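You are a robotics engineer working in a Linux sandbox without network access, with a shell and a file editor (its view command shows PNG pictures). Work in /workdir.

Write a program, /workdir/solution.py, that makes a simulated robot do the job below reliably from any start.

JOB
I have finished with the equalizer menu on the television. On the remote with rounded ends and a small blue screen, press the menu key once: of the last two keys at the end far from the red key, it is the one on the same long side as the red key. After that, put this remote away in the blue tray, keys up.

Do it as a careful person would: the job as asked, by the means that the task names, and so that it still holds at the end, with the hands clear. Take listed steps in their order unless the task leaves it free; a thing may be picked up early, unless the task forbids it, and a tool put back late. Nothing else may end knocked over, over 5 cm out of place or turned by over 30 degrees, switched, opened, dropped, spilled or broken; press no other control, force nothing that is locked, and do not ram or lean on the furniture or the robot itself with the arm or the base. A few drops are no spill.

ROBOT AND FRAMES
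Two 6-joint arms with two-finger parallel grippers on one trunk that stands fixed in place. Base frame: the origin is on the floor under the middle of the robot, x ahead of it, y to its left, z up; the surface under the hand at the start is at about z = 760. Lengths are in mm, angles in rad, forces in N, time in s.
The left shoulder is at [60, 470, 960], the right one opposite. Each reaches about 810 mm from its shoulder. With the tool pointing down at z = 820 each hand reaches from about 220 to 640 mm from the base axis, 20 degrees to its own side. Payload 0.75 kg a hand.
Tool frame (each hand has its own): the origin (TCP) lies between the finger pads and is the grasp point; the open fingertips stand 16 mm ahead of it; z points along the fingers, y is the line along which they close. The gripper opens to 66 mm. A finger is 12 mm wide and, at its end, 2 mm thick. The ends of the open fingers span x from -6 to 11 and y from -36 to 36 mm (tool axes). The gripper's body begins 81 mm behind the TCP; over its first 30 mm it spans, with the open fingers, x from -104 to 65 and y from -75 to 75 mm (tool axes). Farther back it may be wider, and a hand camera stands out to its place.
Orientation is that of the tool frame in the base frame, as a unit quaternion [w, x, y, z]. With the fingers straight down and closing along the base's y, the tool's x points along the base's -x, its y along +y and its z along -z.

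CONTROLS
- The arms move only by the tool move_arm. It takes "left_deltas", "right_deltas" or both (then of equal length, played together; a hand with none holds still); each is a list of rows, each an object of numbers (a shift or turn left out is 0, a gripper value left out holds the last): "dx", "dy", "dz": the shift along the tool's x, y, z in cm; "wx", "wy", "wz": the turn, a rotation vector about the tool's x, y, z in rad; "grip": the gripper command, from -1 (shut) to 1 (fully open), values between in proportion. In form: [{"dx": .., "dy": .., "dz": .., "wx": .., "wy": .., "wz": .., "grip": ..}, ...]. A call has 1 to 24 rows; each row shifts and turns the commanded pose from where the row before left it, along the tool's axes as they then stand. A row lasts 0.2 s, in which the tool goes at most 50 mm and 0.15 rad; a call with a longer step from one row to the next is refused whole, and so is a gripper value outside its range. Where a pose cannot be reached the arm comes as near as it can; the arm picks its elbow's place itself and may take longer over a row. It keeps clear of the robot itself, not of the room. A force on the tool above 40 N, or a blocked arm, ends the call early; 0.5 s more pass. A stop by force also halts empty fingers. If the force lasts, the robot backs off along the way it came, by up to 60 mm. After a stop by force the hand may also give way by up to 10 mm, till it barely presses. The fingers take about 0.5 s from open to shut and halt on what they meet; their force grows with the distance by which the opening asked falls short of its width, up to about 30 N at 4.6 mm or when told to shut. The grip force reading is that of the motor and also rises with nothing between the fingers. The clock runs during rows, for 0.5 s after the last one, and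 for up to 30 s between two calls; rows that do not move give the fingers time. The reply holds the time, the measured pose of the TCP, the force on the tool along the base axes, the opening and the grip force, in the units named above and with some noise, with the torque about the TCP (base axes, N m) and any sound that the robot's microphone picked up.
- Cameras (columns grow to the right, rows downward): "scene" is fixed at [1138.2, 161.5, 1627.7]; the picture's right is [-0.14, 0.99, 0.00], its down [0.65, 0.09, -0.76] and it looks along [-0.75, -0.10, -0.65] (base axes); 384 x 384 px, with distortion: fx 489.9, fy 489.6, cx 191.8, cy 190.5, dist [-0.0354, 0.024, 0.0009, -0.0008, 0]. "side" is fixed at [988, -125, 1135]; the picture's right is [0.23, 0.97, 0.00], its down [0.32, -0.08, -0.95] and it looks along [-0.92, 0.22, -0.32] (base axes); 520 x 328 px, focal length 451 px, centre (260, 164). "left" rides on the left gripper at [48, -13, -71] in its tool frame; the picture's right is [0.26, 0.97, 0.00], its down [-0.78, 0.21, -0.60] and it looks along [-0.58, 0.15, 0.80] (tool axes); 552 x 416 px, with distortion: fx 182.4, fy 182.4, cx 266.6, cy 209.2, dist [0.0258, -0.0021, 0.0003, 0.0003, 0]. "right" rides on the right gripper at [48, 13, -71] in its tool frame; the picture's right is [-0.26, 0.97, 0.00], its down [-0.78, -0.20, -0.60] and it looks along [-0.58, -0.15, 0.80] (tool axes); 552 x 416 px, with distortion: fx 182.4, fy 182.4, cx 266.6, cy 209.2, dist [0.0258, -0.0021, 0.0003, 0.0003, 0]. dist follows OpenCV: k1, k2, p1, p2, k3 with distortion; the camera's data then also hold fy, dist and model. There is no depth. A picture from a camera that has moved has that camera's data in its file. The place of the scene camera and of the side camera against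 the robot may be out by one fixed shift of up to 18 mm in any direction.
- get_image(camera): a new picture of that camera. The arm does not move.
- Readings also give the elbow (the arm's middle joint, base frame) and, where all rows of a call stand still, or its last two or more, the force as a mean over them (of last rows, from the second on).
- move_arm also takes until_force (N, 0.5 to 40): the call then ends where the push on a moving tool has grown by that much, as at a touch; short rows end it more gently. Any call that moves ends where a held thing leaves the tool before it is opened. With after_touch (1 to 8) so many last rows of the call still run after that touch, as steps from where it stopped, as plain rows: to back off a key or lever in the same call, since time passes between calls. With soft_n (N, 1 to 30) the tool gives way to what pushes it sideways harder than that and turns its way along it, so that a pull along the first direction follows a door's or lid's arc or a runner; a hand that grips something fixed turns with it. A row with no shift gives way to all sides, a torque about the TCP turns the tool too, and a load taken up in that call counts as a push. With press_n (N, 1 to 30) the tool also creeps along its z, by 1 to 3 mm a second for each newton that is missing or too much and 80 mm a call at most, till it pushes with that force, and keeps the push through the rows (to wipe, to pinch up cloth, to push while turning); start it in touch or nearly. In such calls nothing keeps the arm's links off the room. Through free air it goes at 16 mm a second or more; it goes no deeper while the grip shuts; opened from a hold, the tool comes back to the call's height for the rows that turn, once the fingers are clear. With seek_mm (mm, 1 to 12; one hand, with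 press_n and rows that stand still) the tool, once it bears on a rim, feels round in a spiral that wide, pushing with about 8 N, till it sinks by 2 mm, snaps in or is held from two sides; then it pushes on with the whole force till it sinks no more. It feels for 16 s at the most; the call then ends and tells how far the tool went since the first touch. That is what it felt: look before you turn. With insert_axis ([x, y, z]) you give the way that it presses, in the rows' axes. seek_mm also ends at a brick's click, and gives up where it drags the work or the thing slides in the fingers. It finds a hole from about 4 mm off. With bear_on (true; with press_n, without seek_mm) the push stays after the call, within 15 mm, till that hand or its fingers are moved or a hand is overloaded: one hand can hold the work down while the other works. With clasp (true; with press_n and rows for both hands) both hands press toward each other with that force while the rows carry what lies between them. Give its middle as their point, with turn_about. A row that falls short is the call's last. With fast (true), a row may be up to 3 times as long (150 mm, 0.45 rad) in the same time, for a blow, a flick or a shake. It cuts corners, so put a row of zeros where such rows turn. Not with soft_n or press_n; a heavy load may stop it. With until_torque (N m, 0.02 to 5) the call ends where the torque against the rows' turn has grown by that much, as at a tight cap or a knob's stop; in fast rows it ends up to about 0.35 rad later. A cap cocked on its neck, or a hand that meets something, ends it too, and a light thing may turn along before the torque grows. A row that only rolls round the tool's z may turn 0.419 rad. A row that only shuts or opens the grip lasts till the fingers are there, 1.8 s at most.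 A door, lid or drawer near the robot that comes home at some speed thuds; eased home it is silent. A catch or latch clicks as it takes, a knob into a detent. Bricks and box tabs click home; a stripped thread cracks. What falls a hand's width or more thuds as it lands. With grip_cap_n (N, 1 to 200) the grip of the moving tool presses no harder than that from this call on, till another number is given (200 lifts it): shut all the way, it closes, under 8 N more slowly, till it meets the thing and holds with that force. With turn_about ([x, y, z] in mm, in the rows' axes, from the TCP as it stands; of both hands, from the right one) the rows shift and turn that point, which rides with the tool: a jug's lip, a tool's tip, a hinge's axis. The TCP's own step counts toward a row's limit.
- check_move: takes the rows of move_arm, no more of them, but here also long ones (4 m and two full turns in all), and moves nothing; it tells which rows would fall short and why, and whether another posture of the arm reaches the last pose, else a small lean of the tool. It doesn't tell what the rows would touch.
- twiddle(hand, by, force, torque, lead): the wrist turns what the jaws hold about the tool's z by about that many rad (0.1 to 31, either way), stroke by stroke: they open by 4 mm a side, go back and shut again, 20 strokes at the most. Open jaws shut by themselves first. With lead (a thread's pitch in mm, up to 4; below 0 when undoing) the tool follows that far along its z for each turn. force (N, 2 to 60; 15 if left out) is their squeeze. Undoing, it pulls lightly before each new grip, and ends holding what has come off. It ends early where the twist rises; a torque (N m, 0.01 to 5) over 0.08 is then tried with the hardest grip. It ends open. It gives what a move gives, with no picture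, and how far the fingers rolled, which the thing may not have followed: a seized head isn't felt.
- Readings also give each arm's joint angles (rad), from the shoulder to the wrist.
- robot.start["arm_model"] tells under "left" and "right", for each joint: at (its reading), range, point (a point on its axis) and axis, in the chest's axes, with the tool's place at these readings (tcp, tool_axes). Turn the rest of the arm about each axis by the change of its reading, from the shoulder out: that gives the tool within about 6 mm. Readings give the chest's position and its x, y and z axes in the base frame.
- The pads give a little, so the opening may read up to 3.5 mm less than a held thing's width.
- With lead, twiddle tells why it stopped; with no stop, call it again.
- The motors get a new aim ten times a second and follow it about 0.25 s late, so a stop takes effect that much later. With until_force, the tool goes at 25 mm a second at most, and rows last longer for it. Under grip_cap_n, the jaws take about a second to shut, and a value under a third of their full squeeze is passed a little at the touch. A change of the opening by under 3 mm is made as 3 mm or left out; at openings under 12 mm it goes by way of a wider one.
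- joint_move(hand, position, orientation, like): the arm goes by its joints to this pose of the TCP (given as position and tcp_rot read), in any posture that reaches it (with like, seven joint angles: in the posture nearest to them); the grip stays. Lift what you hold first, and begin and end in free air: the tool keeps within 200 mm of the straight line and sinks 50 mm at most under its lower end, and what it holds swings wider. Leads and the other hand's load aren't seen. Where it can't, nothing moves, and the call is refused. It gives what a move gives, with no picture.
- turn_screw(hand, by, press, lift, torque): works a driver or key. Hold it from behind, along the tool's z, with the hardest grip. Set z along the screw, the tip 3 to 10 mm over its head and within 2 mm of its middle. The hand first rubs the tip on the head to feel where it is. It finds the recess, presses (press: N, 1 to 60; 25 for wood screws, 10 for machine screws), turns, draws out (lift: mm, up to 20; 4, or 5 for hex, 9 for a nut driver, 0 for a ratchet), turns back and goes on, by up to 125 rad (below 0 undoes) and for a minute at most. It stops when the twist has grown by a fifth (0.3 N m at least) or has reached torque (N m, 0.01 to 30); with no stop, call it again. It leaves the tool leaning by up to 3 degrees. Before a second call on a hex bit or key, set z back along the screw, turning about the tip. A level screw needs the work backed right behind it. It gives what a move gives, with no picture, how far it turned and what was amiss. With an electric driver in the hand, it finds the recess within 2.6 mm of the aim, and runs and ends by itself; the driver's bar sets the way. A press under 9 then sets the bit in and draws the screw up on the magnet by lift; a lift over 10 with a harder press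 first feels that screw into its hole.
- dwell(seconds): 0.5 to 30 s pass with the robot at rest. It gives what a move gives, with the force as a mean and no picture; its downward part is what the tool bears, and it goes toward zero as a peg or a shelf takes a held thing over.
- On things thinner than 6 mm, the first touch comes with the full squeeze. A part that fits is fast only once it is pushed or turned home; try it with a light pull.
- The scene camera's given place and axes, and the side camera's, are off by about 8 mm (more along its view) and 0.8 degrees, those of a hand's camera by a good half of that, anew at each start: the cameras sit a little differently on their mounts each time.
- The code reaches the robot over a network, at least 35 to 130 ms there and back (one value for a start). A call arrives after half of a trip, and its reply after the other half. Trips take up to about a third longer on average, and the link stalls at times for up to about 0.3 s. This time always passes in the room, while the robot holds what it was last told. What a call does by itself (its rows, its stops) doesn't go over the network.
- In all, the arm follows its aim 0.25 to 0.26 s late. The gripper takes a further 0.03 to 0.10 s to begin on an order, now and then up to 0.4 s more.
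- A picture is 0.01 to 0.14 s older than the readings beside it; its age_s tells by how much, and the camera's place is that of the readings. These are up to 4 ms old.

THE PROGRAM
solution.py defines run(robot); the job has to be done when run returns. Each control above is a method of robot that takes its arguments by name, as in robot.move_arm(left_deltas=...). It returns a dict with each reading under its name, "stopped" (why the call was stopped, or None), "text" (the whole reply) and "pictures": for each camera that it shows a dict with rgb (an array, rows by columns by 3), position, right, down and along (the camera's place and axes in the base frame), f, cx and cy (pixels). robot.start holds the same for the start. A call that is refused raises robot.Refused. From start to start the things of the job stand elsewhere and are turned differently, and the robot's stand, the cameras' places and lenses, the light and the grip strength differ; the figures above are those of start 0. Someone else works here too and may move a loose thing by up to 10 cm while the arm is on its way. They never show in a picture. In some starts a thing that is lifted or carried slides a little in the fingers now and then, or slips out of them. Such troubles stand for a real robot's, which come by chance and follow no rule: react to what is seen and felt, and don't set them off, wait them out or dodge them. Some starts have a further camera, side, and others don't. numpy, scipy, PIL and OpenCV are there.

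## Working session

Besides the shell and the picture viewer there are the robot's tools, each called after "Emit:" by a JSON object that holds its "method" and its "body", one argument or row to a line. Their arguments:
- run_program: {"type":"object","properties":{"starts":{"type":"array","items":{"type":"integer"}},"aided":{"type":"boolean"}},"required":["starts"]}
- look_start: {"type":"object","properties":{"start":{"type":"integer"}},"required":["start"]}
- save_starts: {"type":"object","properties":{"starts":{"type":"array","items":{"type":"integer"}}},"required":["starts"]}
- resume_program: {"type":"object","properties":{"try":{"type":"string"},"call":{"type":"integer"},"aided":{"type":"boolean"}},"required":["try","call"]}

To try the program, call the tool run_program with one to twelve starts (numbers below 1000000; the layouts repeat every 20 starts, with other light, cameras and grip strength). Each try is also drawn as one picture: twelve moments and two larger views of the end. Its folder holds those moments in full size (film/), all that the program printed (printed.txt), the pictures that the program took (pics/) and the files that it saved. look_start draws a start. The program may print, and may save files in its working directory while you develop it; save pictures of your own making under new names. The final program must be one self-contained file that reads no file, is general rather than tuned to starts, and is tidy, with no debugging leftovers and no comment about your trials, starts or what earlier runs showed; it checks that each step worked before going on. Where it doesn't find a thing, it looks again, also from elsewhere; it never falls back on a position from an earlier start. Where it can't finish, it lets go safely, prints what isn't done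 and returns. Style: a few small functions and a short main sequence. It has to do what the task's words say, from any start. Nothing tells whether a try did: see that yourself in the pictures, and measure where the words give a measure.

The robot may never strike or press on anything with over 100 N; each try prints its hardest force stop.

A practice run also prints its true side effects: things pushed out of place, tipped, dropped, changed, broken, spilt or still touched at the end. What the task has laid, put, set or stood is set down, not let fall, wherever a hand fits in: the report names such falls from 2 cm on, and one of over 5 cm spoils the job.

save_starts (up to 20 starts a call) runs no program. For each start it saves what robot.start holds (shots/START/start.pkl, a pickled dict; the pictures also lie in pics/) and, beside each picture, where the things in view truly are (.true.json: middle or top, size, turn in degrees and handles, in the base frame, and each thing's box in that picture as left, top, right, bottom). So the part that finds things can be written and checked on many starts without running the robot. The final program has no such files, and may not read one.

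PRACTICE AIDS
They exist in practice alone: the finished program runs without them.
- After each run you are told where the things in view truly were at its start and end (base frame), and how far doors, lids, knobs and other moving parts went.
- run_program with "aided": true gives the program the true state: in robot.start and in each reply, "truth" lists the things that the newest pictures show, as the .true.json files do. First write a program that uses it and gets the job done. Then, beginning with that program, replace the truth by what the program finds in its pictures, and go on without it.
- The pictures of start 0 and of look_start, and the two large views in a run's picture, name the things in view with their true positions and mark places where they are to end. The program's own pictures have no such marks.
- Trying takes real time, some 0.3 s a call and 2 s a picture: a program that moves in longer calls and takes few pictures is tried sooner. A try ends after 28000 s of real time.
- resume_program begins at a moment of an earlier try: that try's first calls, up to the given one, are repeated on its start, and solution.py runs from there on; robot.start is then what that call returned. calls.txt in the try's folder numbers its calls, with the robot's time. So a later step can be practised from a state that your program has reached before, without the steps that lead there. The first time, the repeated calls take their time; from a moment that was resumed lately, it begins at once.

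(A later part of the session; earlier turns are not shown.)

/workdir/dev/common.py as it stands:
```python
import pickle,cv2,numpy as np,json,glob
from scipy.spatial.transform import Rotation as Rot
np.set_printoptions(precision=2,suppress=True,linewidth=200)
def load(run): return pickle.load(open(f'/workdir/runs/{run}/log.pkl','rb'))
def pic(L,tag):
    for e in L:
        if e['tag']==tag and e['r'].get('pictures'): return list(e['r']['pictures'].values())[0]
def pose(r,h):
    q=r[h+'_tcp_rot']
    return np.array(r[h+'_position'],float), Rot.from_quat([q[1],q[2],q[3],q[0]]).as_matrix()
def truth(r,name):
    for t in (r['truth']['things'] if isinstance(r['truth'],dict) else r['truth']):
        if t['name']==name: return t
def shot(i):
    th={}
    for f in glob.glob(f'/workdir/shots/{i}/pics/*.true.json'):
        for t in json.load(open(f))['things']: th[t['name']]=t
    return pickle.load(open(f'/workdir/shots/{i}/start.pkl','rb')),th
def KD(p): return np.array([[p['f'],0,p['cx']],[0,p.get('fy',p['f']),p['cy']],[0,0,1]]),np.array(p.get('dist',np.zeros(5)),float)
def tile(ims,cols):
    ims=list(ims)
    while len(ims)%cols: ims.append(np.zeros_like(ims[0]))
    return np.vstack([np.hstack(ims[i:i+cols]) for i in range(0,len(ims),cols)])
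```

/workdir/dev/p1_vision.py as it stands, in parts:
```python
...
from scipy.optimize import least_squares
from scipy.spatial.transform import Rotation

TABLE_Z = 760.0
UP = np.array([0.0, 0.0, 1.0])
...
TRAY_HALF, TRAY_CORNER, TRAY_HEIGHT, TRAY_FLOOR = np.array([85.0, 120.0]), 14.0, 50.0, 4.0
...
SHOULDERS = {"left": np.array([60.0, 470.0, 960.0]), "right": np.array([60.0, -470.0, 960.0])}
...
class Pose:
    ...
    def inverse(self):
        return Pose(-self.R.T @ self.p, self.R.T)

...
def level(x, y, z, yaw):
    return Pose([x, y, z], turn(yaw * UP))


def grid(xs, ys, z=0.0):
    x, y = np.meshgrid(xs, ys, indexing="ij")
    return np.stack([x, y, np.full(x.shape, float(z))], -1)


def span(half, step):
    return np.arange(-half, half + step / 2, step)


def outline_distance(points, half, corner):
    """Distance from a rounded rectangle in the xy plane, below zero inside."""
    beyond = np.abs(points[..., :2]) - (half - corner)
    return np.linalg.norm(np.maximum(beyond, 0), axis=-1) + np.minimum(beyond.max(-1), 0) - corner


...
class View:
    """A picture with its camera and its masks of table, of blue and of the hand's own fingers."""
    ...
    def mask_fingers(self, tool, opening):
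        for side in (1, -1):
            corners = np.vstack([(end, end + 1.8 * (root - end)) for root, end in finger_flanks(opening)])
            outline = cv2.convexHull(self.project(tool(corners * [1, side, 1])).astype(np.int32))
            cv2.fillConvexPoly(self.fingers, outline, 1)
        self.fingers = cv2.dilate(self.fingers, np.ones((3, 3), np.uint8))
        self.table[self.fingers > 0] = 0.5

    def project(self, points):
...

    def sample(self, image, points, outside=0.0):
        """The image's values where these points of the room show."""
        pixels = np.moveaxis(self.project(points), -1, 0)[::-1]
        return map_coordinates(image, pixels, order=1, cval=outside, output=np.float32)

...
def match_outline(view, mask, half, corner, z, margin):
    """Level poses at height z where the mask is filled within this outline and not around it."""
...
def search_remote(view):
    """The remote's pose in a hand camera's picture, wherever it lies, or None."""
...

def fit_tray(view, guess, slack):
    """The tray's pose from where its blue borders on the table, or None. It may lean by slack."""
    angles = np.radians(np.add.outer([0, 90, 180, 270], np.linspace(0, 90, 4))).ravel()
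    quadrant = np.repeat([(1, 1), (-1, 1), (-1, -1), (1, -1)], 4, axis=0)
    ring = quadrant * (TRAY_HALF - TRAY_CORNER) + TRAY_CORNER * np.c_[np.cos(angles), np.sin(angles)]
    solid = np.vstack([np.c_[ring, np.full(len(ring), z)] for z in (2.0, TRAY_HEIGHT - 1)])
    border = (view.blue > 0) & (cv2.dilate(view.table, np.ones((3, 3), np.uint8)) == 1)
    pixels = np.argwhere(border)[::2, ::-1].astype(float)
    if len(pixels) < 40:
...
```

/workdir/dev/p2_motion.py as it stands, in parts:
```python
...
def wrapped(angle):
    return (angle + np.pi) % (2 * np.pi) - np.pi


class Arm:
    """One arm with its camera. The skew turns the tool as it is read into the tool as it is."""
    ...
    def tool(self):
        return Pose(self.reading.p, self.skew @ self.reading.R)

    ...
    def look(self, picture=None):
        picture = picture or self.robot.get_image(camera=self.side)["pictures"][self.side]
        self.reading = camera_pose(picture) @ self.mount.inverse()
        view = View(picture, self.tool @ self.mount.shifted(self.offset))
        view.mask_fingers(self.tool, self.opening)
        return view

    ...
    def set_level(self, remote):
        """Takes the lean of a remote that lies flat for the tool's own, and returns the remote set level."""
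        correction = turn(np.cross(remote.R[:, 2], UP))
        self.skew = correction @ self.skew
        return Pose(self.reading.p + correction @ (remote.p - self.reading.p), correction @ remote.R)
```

Emit:
{"method": "run_program", "body": {
  "starts": [0,8],
  "aided": true
}}

```text
start 0: the program ran to its end; ended at 61 s after 52 calls; force stops 0; side effects: none; picture: runs/007_start0/film.png
truly, at the start (base frame, mm): universal remote menu key middle [391.0, -126.0, 779.0], slid to -0.0 (shut 0.0, open 1.0); universal remote middle [418.0, -67.0, 769.0], turned -13.0 degrees; blue parts tray top [380.0, 180.0, 764.0], turned 0.0 degrees; parts tray middle [380.0, 180.0, 785.0], turned 0.0 degrees; universal remote power key middle [422.0, 6.0, 779.0], slid to -0.0 (shut 0.0, open 1.0); universal remote source key middle [447.0, 0.0, 779.0], slid to -0.0 (shut 0.0, open 1.0); universal remote aspect key middle [401.0, -75.0, 779.0], slid to -0.0 (shut 0.0, open 1.0); universal remote up key middle [415.0, -79.0, 779.0], slid to -0.0 (shut 0.0, open 1.0); universal remote quieter key middle [393.0, -106.0, 779.0], slid to -0.0 (shut 0.0, open 1.0); universal remote left key middle [397.0, -91.0, 779.0], slid to -0.0 (shut 0.0, open 1.0); universal remote mute key middle [416.0, -132.0, 779.0], slid to -0.0 (shut 0.0, open 1.0); universal remote down key middle [408.0, -110.0, 779.0], slid to -0.0 (shut 0.0, open 1.0); universal remote av key middle [430.0, -82.0, 779.0], slid to -0.0 (shut 0.0, open 1.0); universal remote louder key middle [422.0, -113.0, 779.0], slid to -0.0 (shut 0.0, open 1.0); universal remote right key middle [426.0, -98.0, 779.0], slid to -0.0 (shut 0.0, open 1.0); television plug middle [629.0, 76.0, 857.0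], turned -78.0 degrees
truly, at the end (base frame, mm): universal remote menu key middle [390.0, -127.0, 779.0], slid to -0.0 (shut 0.0, open 1.0); universal remote middle [417.0, -68.0, 769.0], turned -14.0 degrees; blue parts tray top [380.0, 180.0, 764.0], turned 0.0 degrees; parts tray middle [380.0, 180.0, 785.0], turned 0.0 degrees; universal remote mute key middle [415.0, -133.0, 779.0], slid to -0.0 (shut 0.0, open 1.0); light pen plug middle [486.0, -249.0, 767.0], turned 0.0 degrees; universal remote down key middle [407.0, -111.0, 779.0], slid to -0.0 (shut 0.0, open 1.0); universal remote louder key middle [422.0, -114.0, 779.0], slid to -0.0 (shut 0.0, open 1.0); universal remote quieter key middle [393.0, -107.0, 779.0], slid to -0.0 (shut 0.0, open 1.0); universal remote right key middle [425.0, -99.0, 779.0], slid to -0.0 (shut 0.0, open 1.0); universal remote left key middle [396.0, -92.0, 779.0], slid to -0.0 (shut 0.0, open 1.0); power board switch middle [565.0, 373.0, 796.0], turned to 12.0 degrees (shut -12.0, open 12.0); universal remote up key middle [415.0, -80.0, 779.0], slid to -0.0 (shut 0.0, open 1.0); universal remote av key middle [429.0, -83.0, 779.0], slid to -0.0 (shut 0.0, open 1.0); universal remote aspect key middle [400.0, -76.0, 779.0], slid to -0.0 (shut 0.0, open 1.0); light pen middle [526.0, -345.0, 767.0], turned -90.0 degrees
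truly, parts that move: universal remote menu key slides from 0 (shut) to 1 (open) mm: -0 at the start, -0 to 1.2 on the way, -0 at the end; universal remote power key slides from 0 (shut) to 1 (open) mm: -0 at the start, -0 to -0 on the way, -0 at the end; universal remote source key slides from 0 (shut) to 1 (open) mm: -0 at the start, -0 to -0 on the way, -0 at the end; universal remote aspect key slides from 0 (shut) to 1 (open) mm: -0 at the start, -0 to -0 on the way, -0 at the end; universal remote up key slides from 0 (shut) to 1 (open) mm: -0 at the start, -0 to -0 on the way, -0 at the end; universal remote quieter key slides from 0 (shut) to 1 (open) mm: -0 at the start, -0 to -0 on the way, -0 at the end; universal remote left key slides from 0 (shut) to 1 (open) mm: -0 at the start, -0 to -0 on the way, -0 at the end; universal remote mute key slides from 0 (shut) to 1 (open) mm: -0 at the start, -0 to -0 on the way, -0 at the end
65 12 tip-key [ 0.5  3.6 72.8] trim [ 0.1 -3.  -7.4] [-0.9 -1.2  4.5] False
45 12 tip-key [ 0.   2.4 43. ] trim [ 0.2 -5.9 -6.6] [2.5 2.8 5.7] False
30 12 tip-key [-0.5  1.4 31.4] trim [ 0.7 -6.9 -8.2] [3.3 3.3 5.2] False
19 10 tip-key [ 0.1 -0.1 18.6] trim [ 1.  -6.8 -7.7] [2.6 4.  6.5] False
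10 10 tip-key [ 0.2 -0.9 10.5] trim [ 1.  -5.9 -7.6] [3.3 4.5 4.7] False
aim end [ 387.5 -133.7  774.7]
[-0.8 -6.6 33.9] [-2.8 -2.6 -7.5] None   click
lit True
trim [ -4.8  -3.  -20.9] [-1.8  1.7 -0.1]
65 12 tip-key [ 1.6  5.8 89.3] trim [ -0.8  -5.  -23.3] [2.7 2.8 5.3] False
45 12 tip-key [ 1.9  3.5 43. ] trim [ -1.7  -8.1 -21.7] [1.7 4.8 5.9] False
30 11 tip-key [ 2.7  2.1 29.8] trim [ -3.7 -10.1 -22. ] [2.4 3.5 5.6] False
19 10 tip-key [ 0.7 -0.1 19.3] trim [ -4.2  -9.7 -21.5] [2.6 2.5 5.4] False
10 10 tip-key [ 1.2  0.  10.8] trim [ -4.7  -9.3 -22.6] [3.1 3.8 5.4] False
aim end [ 381.2 -137.6  759.8]
[ 4.4 -1.  -0.1] [0.4 1.  0.9] stopped in row 6 (right hand): the force on the tool changed by as much as was asked; the commanded pose now lies on the row's line, as far along as the tool got  
heard: click
stopped in row 6 (right hand): the force on the tool changed by as much as was asked; the commanded pose now lies on the row's line, as far along as the tool got
zero [ 4.4 -1.  -0. ] [0.3 0.6 0.4]
lit True
trim [-0.7 -0.9 -9.6] [-0.6  0.5 -0. ]

start 8: the program ran to its end; ended at 56 s after 48 calls; force stops 0; side effects: none; picture: runs/007_start8/film.png
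truly, at the start (base frame, mm): universal remote menu key middle [434.0, -223.0, 779.0], slid to -0.0 (shut 0.0, open 1.0); universal remote middle [428.0, -158.0, 769.0], turned 17.0 degrees; blue parts tray top [480.0, 180.0, 764.0], turned 0.0 degrees; parts tray middle [480.0, 180.0, 785.0], turned 0.0 degrees; universal remote quieter key middle [426.0, -205.0, 779.0], slid to -0.0 (shut 0.0, open 1.0); universal remote left key middle [422.0, -189.0, 779.0], slid to -0.0 (shut 0.0, open 1.0); universal remote aspect key middle [417.0, -174.0, 779.0], slid to -0.0 (shut 0.0, open 1.0); universal remote down key middle [441.0, -200.0, 779.0], slid to -0.0 (shut 0.0, open 1.0); universal remote up key middle [431.0, -170.0, 779.0], slid to -0.0 (shut 0.0, open 1.0); universal remote louder key middle [455.0, -196.0, 779.0], slid to -0.0 (shut 0.0, open 1.0); universal remote right key middle [450.0, -181.0, 779.0], slid to -0.0 (shut 0.0, open 1.0); universal remote mute key middle [459.0, -216.0, 779.0], slid to -0.0 (shut 0.0, open 1.0); universal remote av key middle [446.0, -165.0, 779.0], slid to -0.0 (shut 0.0, open 1.0); universal remote power key middle [395.0, -93.0, 779.0], slid to -0.0 (shut 0.0, open 1.0); universal remote source key middle [419.0, -85.0, 779.0], slid to -0.0 (shut 0.0, open 1.0); light pen plug middle [586.0, -249.0, 767.0], turned 0.0 degrees
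truly, at the end (base frame, mm): universal remote menu key middle [431.0, -225.0, 779.0], slid to -0.0 (shut 0.0, open 1.0); universal remote middle [426.0, -160.0, 769.0], turned 16.0 degrees; blue parts tray top [480.0, 180.0, 764.0], turned 0.0 degrees; universal remote quieter key middle [424.0, -206.0, 779.0], slid to -0.0 (shut 0.0, open 1.0); universal remote left key middle [419.0, -191.0, 779.0], slid to -0.0 (shut 0.0, open 1.0); universal remote down key middle [438.0, -202.0, 779.0], slid to -0.0 (shut 0.0, open 1.0); universal remote mute key middle [456.0, -218.0, 779.0], slid to -0.0 (shut 0.0, open 1.0); universal remote aspect key middle [415.0, -175.0, 779.0], slid to -0.0 (shut 0.0, open 1.0); universal remote louder key middle [453.0, -198.0, 779.0], slid to -0.0 (shut 0.0, open 1.0); universal remote up key middle [429.0, -171.0, 779.0], slid to -0.0 (shut 0.0, open 1.0); universal remote right key middle [448.0, -183.0, 779.0], slid to -0.0 (shut 0.0, open 1.0); universal remote av key middle [444.0, -167.0, 779.0], slid to -0.0 (shut 0.0, open 1.0); parts tray middle [480.0, 180.0, 785.0], turned 0.0 degrees; universal remote power key middle [394.0, -94.0, 779.0], slid to -0.0 (shut 0.0, open 1.0); universal remote source key middle [419.0, -87.0, 779.0], slid to -0.0 (shut 0.0, open 1.0); light pen plug middle [586.0, -249.0, 767.0], turned 0.0 degrees
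truly, parts that move: universal remote menu key slides from 0 (shut) to 1 (open) mm: -0 at the start, -0 to 0.2 on the way, -0 at the end; universal remote quieter key slides from 0 (shut) to 1 (open) mm: -0 at the start, -0 to -0 on the way, -0 at the end; universal remote left key slides from 0 (shut) to 1 (open) mm: -0 at the start, -0 to -0 on the way, -0 at the end; universal remote aspect key slides from 0 (shut) to 1 (open) mm: -0 at the start, -0 to -0 on the way, -0 at the end; universal remote down key slides from 0 (shut) to 1 (open) mm: -0 at the start, -0 to -0 on the way, -0 at the end; universal remote up key slides from 0 (shut) to 1 (open) mm: -0 at the start, -0 to -0 on the way, -0 at the end; universal remote louder key slides from 0 (shut) to 1 (open) mm: -0 at the start, -0 to -0 on the way, -0 at the end; universal remote right key slides from 0 (shut) to 1 (open) mm: -0 at the start, -0 to -0 on the way, -0 at the end
65 11 tip-key [-4.6  1.8 70.7] trim [ 2.5 -0.8 -5.6] [3.2 2.6 6.1] False
45 10 tip-key [-1.3  1.3 44.6] trim [ 3.2 -2.1 -5. ] [2.9 2.2 5. ] False
30 9 tip-key [ 1.   0.4 30.5] trim [ 2.  -2.4 -5.5] [3.  3.6 6.2] False
19 9 tip-key [-0.7  0.  19.7] trim [ 2.3 -1.8 -6.3] [3.2 2.2 5.8] False
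10 9 tip-key [-0.5  0.3  9.1] trim [ 2.7 -1.9 -5.5] [0.8 1.  5.2] False
aim end [ 432.5 -233.   778.1]
[-5.6 -2.8 35.3] [-2.5 -1.2 -8.7] None   click
lit True
trim [ -8.3  -3.2 -25.8] [-1.1  2.1 -0. ]
65 11 tip-key [ 3.6  4.1 88.9] trim [ -3.6  -2.4 -23.3] [2.9 0.5 6.5] False
45 11 tip-key [ 3.2  2.8 43.9] trim [ -6.8  -4.  -22.1] [3.3 3.5 6.1] False
30 9 tip-key [ 0.8 -0.3 29.7] trim [ -7.6  -3.1 -21.5] [3.7 2.8 5.9] False
19 9 tip-key [ 1.3  0.1 18.9] trim [ -8.6  -2.7 -21.5] [2.9 2.3 5.4] False
10 9 tip-key [ 1.1  0.2 10.8] trim [ -9.7  -2.3 -22.4] [3.2 3.2 5.9] False
aim end [ 417.6 -234.5  761.7]
[2.  0.4 0.3] [ 0.1  0.  -2.7] stopped in row 5 (right hand): the force on the tool changed by as much as was asked; the commanded pose now lies on the row's line, as far along as the tool got  d in row 5 (right hand): the force on the tool changed by as much as was asked; the commanded pose now lies on the row's line, as far along as the tool got
zero [2.  0.4 0.5] [-0.4 -0.3 -2.7]
lit False
trim [ -1.7  -1.7 -13.1] [-0.3  1.   0.4]
```

```bash
cd /workdir/dev; python3 -c "
from common import *
ims=[]
for run in ('007_start0','007_start8'):
  L=load(run)
  ims+=[cv2.rotate(list(e['r']['pictures'].values())[0]['rgb'][:,:,::-1].copy(),cv2.ROTATE_180) for e in L[1:] if e['r'].get('pictures') and 'tv' in e['stack']]
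  print([ (e['tag'],{k:v for k,v in e['r'].items() if k not in ('text','truth','pictures') and 'left' not in k and 'right' not in k and 'chest' not in k}) for e in L if 'click' in e['r'].get('text','')])
cv2.imwrite('z.png',tile(ims,3))
"
```

```text
[('19', {'stopped': None, 't': 20.8, 'a touch in row 5; it went on from row 8': '', 'heard': 'click'}), ('42', {'stopped': "stopped in row 6 (right hand): the force on the tool changed by as much as was asked; the commanded pose now lies on the row's line, as far along as the tool got", 't': 48.0, 'heard': 'click'})]
[('18', {'stopped': None, 't': 19.7, 'a touch in row 4; it went on from row 7': '', 'heard': 'click'})]
```

View /workdir/dev/z.png

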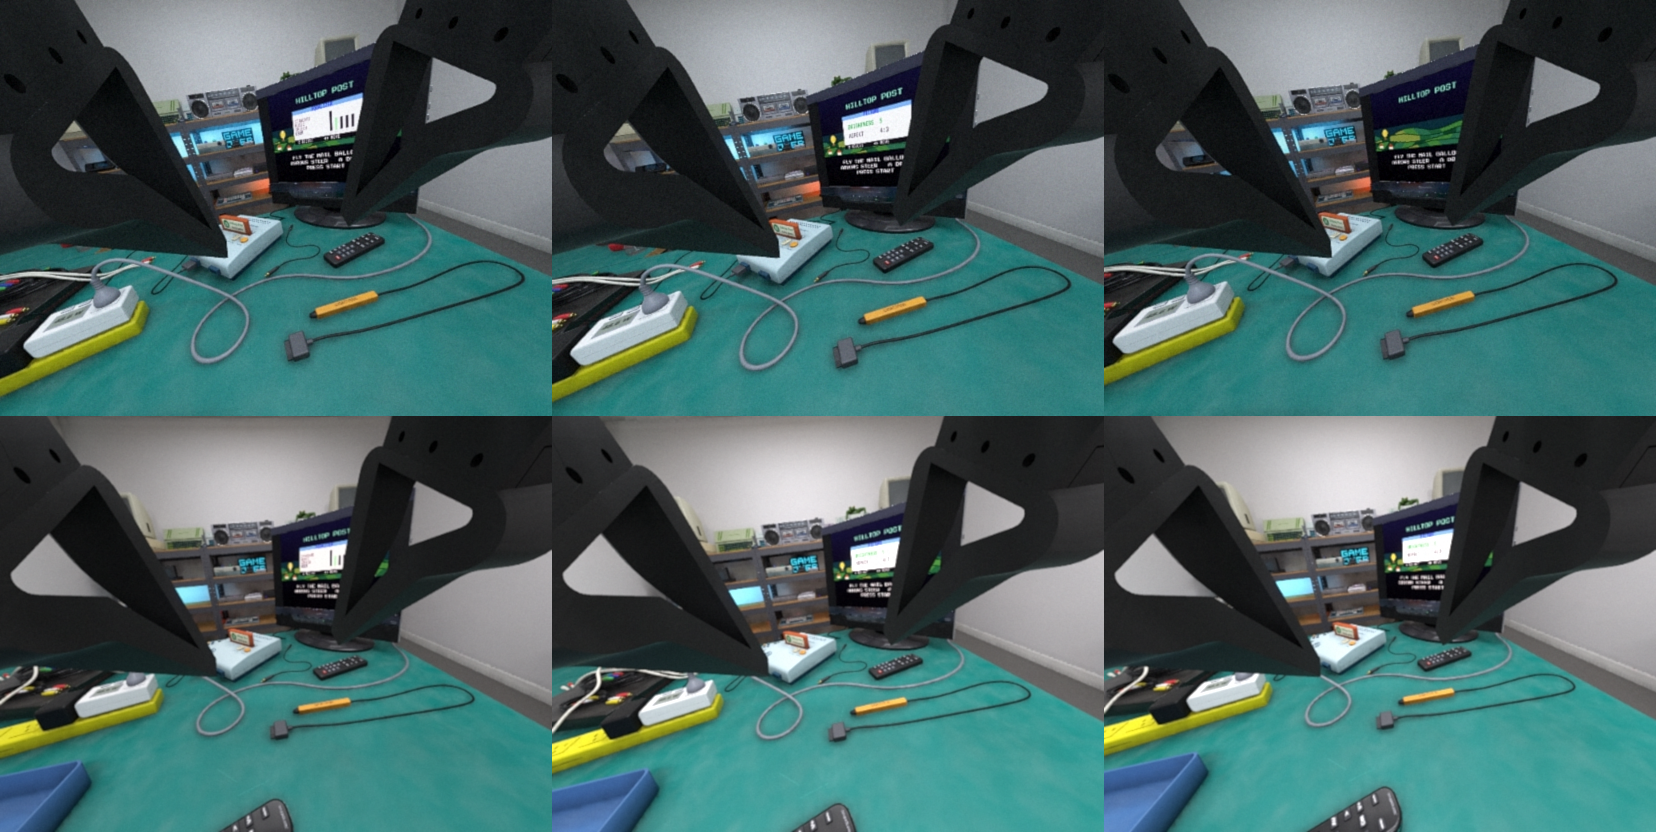

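```bash
cd /workdir/dev; python3 - <<'E'
s=open('p1_vision.py').read()
a=s.index('def fit_tray(')
s=s[:a]+'''def blue_border(view):
    """The rays to the pixels where blue borders on the table, as sideways run per unit of fall."""
    border = (view.blue > 0) & (cv2.dilate(view.table, np.ones((3, 3), np.uint8)) == 1)
    rays = view.rays(np.argwhere(border)[::2, ::-1])
    rays = rays[rays[:, 2] < -0.3]
    return rays[:, :2] / -rays[:, 2:]


def tray_gaps(view, border, tray):
    """How far outside the tray's outline each ray of the border passes, at the height of the rim."""
    ring = outline(TRAY_HALF, TRAY_CORNER)
    relative = tray(np.vstack([ring + 2 * UP, ring + (TRAY_HEIGHT - 1) * UP])) - view.camera.p
    sides = ConvexHull(relative[:, :2] / -relative[:, 2:]).equations
    return (border @ sides[:, :2].T + sides[:, 2]).max(1) * -relative[-1, 2]


def fit_tray(view, border, guess):
    """The tray's pose near the guess and how many rays of the border agree, or (None, 0)."""
    near = border[np.abs(tray_gaps(view, border, guess)) < 50]
    if len(near) < 30:
        return None, 0
    place = np.r_[guess.p[:2], guess.yaw]
    for scale in (12.0, 3.0):
        place = least_squares(lambda at: tray_gaps(view, near, level(*at[:2], TABLE_Z, at[2])), place,
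                              loss="cauchy", f_scale=scale, x_scale=[1, 1, 0.01], max_nfev=25).x
    tray = level(*place[:2], TABLE_Z, place[2])
    agreeing = border[np.abs(tray_gaps(view, border, tray)) < 6]
    fall = view.camera.p[2] - TABLE_Z - TRAY_HEIGHT
    on_rim = tray.inverse()(view.camera.p + fall * np.c_[agreeing, -np.ones(len(agreeing))])
    sides_seen = np.sum(np.abs(on_rim[:, :2]) < TRAY_HALF - 25, axis=0)
    inside = tray(grid(span(TRAY_HALF[0] - 10, 10), span(TRAY_HALF[1] - 10, 10), TRAY_HEIGHT))
    sound = sides_seen.min() >= 8 and np.mean(view.sample(view.table, inside) > 0.9) < 0.04
    return (tray, len(agreeing)) if sound else (None, 0)


def search_tray(view, guess=None):
    """The tray's pose, or None. Where the picture leaves a choice, the one near the guess is taken."""
    border = blue_border(view)
    best, most = fit_tray(view, border, guess) if guess else (None, 0)
    most *= 1.25
    mask = np.where(view.blue + view.table > 0.7, view.blue, 0.5)
    for spot in match_outline(view, mask, TRAY_HALF, TRAY_CORNER, TABLE_Z + 0.7 * TRAY_HEIGHT, 10)[:2]:
        for yaw in spot.yaw + np.radians([0, 45, 90, 135]):
            tray, agree = fit_tray(view, border, level(*spot.p[:2], TABLE_Z, yaw))
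            if agree > most:
                best, most = tray, agree
    return best
'''
s=s.replace('''def outline_distance(''','''def outline(half, corner):
    """Points around a rounded rectangle in the xy plane."""
    angles = np.radians(np.add.outer([0, 90, 180, 270], np.linspace(0, 90, 4))).ravel()
    middles = np.repeat([(1, 1), (-1, 1), (-1, -1), (1, -1)], 4, axis=0) * (half - corner)
    return np.c_[middles + corner * np.c_[np.cos(angles), np.sin(angles)], np.zeros(len(angles))]


def outline_distance(''')
s=s.replace('''            outline = cv2.convexHull(self.project(tool(corners * [1, side, 1])).astype(np.int32))
            cv2.fillConvexPoly(self.fingers, outline, 1)''','''            hull = cv2.convexHull(self.project(tool(corners * [1, side, 1])).astype(np.int32))
            cv2.fillConvexPoly(self.fingers, hull, 1)''')
s=s.replace('''    def sample(self''','''    def rays(self, pixels):
        flat = (pixels - self.centre) / self.focal
        if len(flat):
            flat = cv2.undistortPoints(flat[:, None], np.eye(3), self.dist)[:, 0]
        return np.c_[flat, np.ones(len(flat))] @ self.camera.R.T

    def sample(self''')
s=s.replace('from scipy.spatial.transform','from scipy.spatial import ConvexHull\nfrom scipy.spatial.transform')
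open('p1_vision.py','w').write(s)
E
cat > t8.py <<'E'
from common import *
exec(open('p1_vision.py').read()+open('p2_motion.py').read())
import time
errs={};miss={}
class Rb: pass
for i in range(60):
    s,th=shot(i);t=np.array(th['blue parts tray']['top']);r=th['universal remote']
    txt=f'{i:2d}';bad=False
    rb=Rb();rb.start=s
    for cam in ('scene','side','left','right'):
        p=s['pictures'][cam];v=View(p)
        if cam in SHOULDERS:
            arm=Arm(rb,cam);v=arm.look(p);rem=search_remote(v)
            if rem: 
                rem=arm.set_level(rem);v=arm.look(p);errs.setdefault('rem'+cam,[]).append(np.r_[rem.p-[*r['centre'][:2],780],np.degrees(rem.yaw)-r['yaw']])
            else: cam+='raw'
        t0=time.time();T=search_tray(v)
        e=None if T is None else np.r_[T.p[:2]-t[:2],np.degrees(wrapped(2*T.yaw)/2)].round(0)
        if e is not None: errs.setdefault(cam,[]).append(e)
        else: miss[cam]=miss.get(cam,0)+1
        if e is not None and (np.abs(e[:2]).max()>30 or abs(e[2])>8): txt+=f' {cam} {e}';bad=True
    if bad: print(txt)
print(miss,time.time()-t0)
for k,v in errs.items(): v=np.array(v);print(k,len(v),v.mean(0),v.std(0),np.abs(v).max(0))
E
time python3 t8.py
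```

```text
 4 right [-30. -27.  90.]
 6 scene [ 47. -32.  -0.]
10 right [ 36. -35. -89.]
14 side [12. -4. 29.]
23 leftraw [40.  3. -6.]
27 scene [-18.  33.  -0.]
31 right [ 29. -26. -88.]
42 right [ 52. -40.  87.]
43 leftraw [39.  2. -6.]
44 right [-31. -26. -90.]
50 side [-17.  31.   0.]
54 scene [  2. -38.   2.]
{'right': 17, 'side': 4, 'scene': 1, 'rightraw': 1} 0.19337868690490723
scene 59 [ 0.53 -0.64  0.17] [13.13 15.77  0.98] [47. 38.  3.]
side 56 [ 0.25 -0.46  0.41] [11.41 12.02  4.2 ] [27. 31. 29.]
leftraw 20 [ 4.65  4.3  -1.  ] [13.51 12.19  2.57] [40. 22.  6.]
remright 59 [-1.04 -2.81  0.81 -1.37] [5.06 5.14 2.56 2.04] [12.39 16.08  7.76  5.07]
right 42 [ 7.48 -5.95 -2.93] [17.8 12.1 30.6] [52. 40. 90.]
remleft 40 [ 0.82  2.04 -1.39 -0.14] [8.61 5.87 4.34 2.19] [19.45 14.94 13.31  4.21]
left 40 [ 0.75  1.8  -0.25] [4.19 6.81 2.26] [13. 16.  4.]
real	3m34.190s
user	3m23.807s
sys	0m9.127s
```

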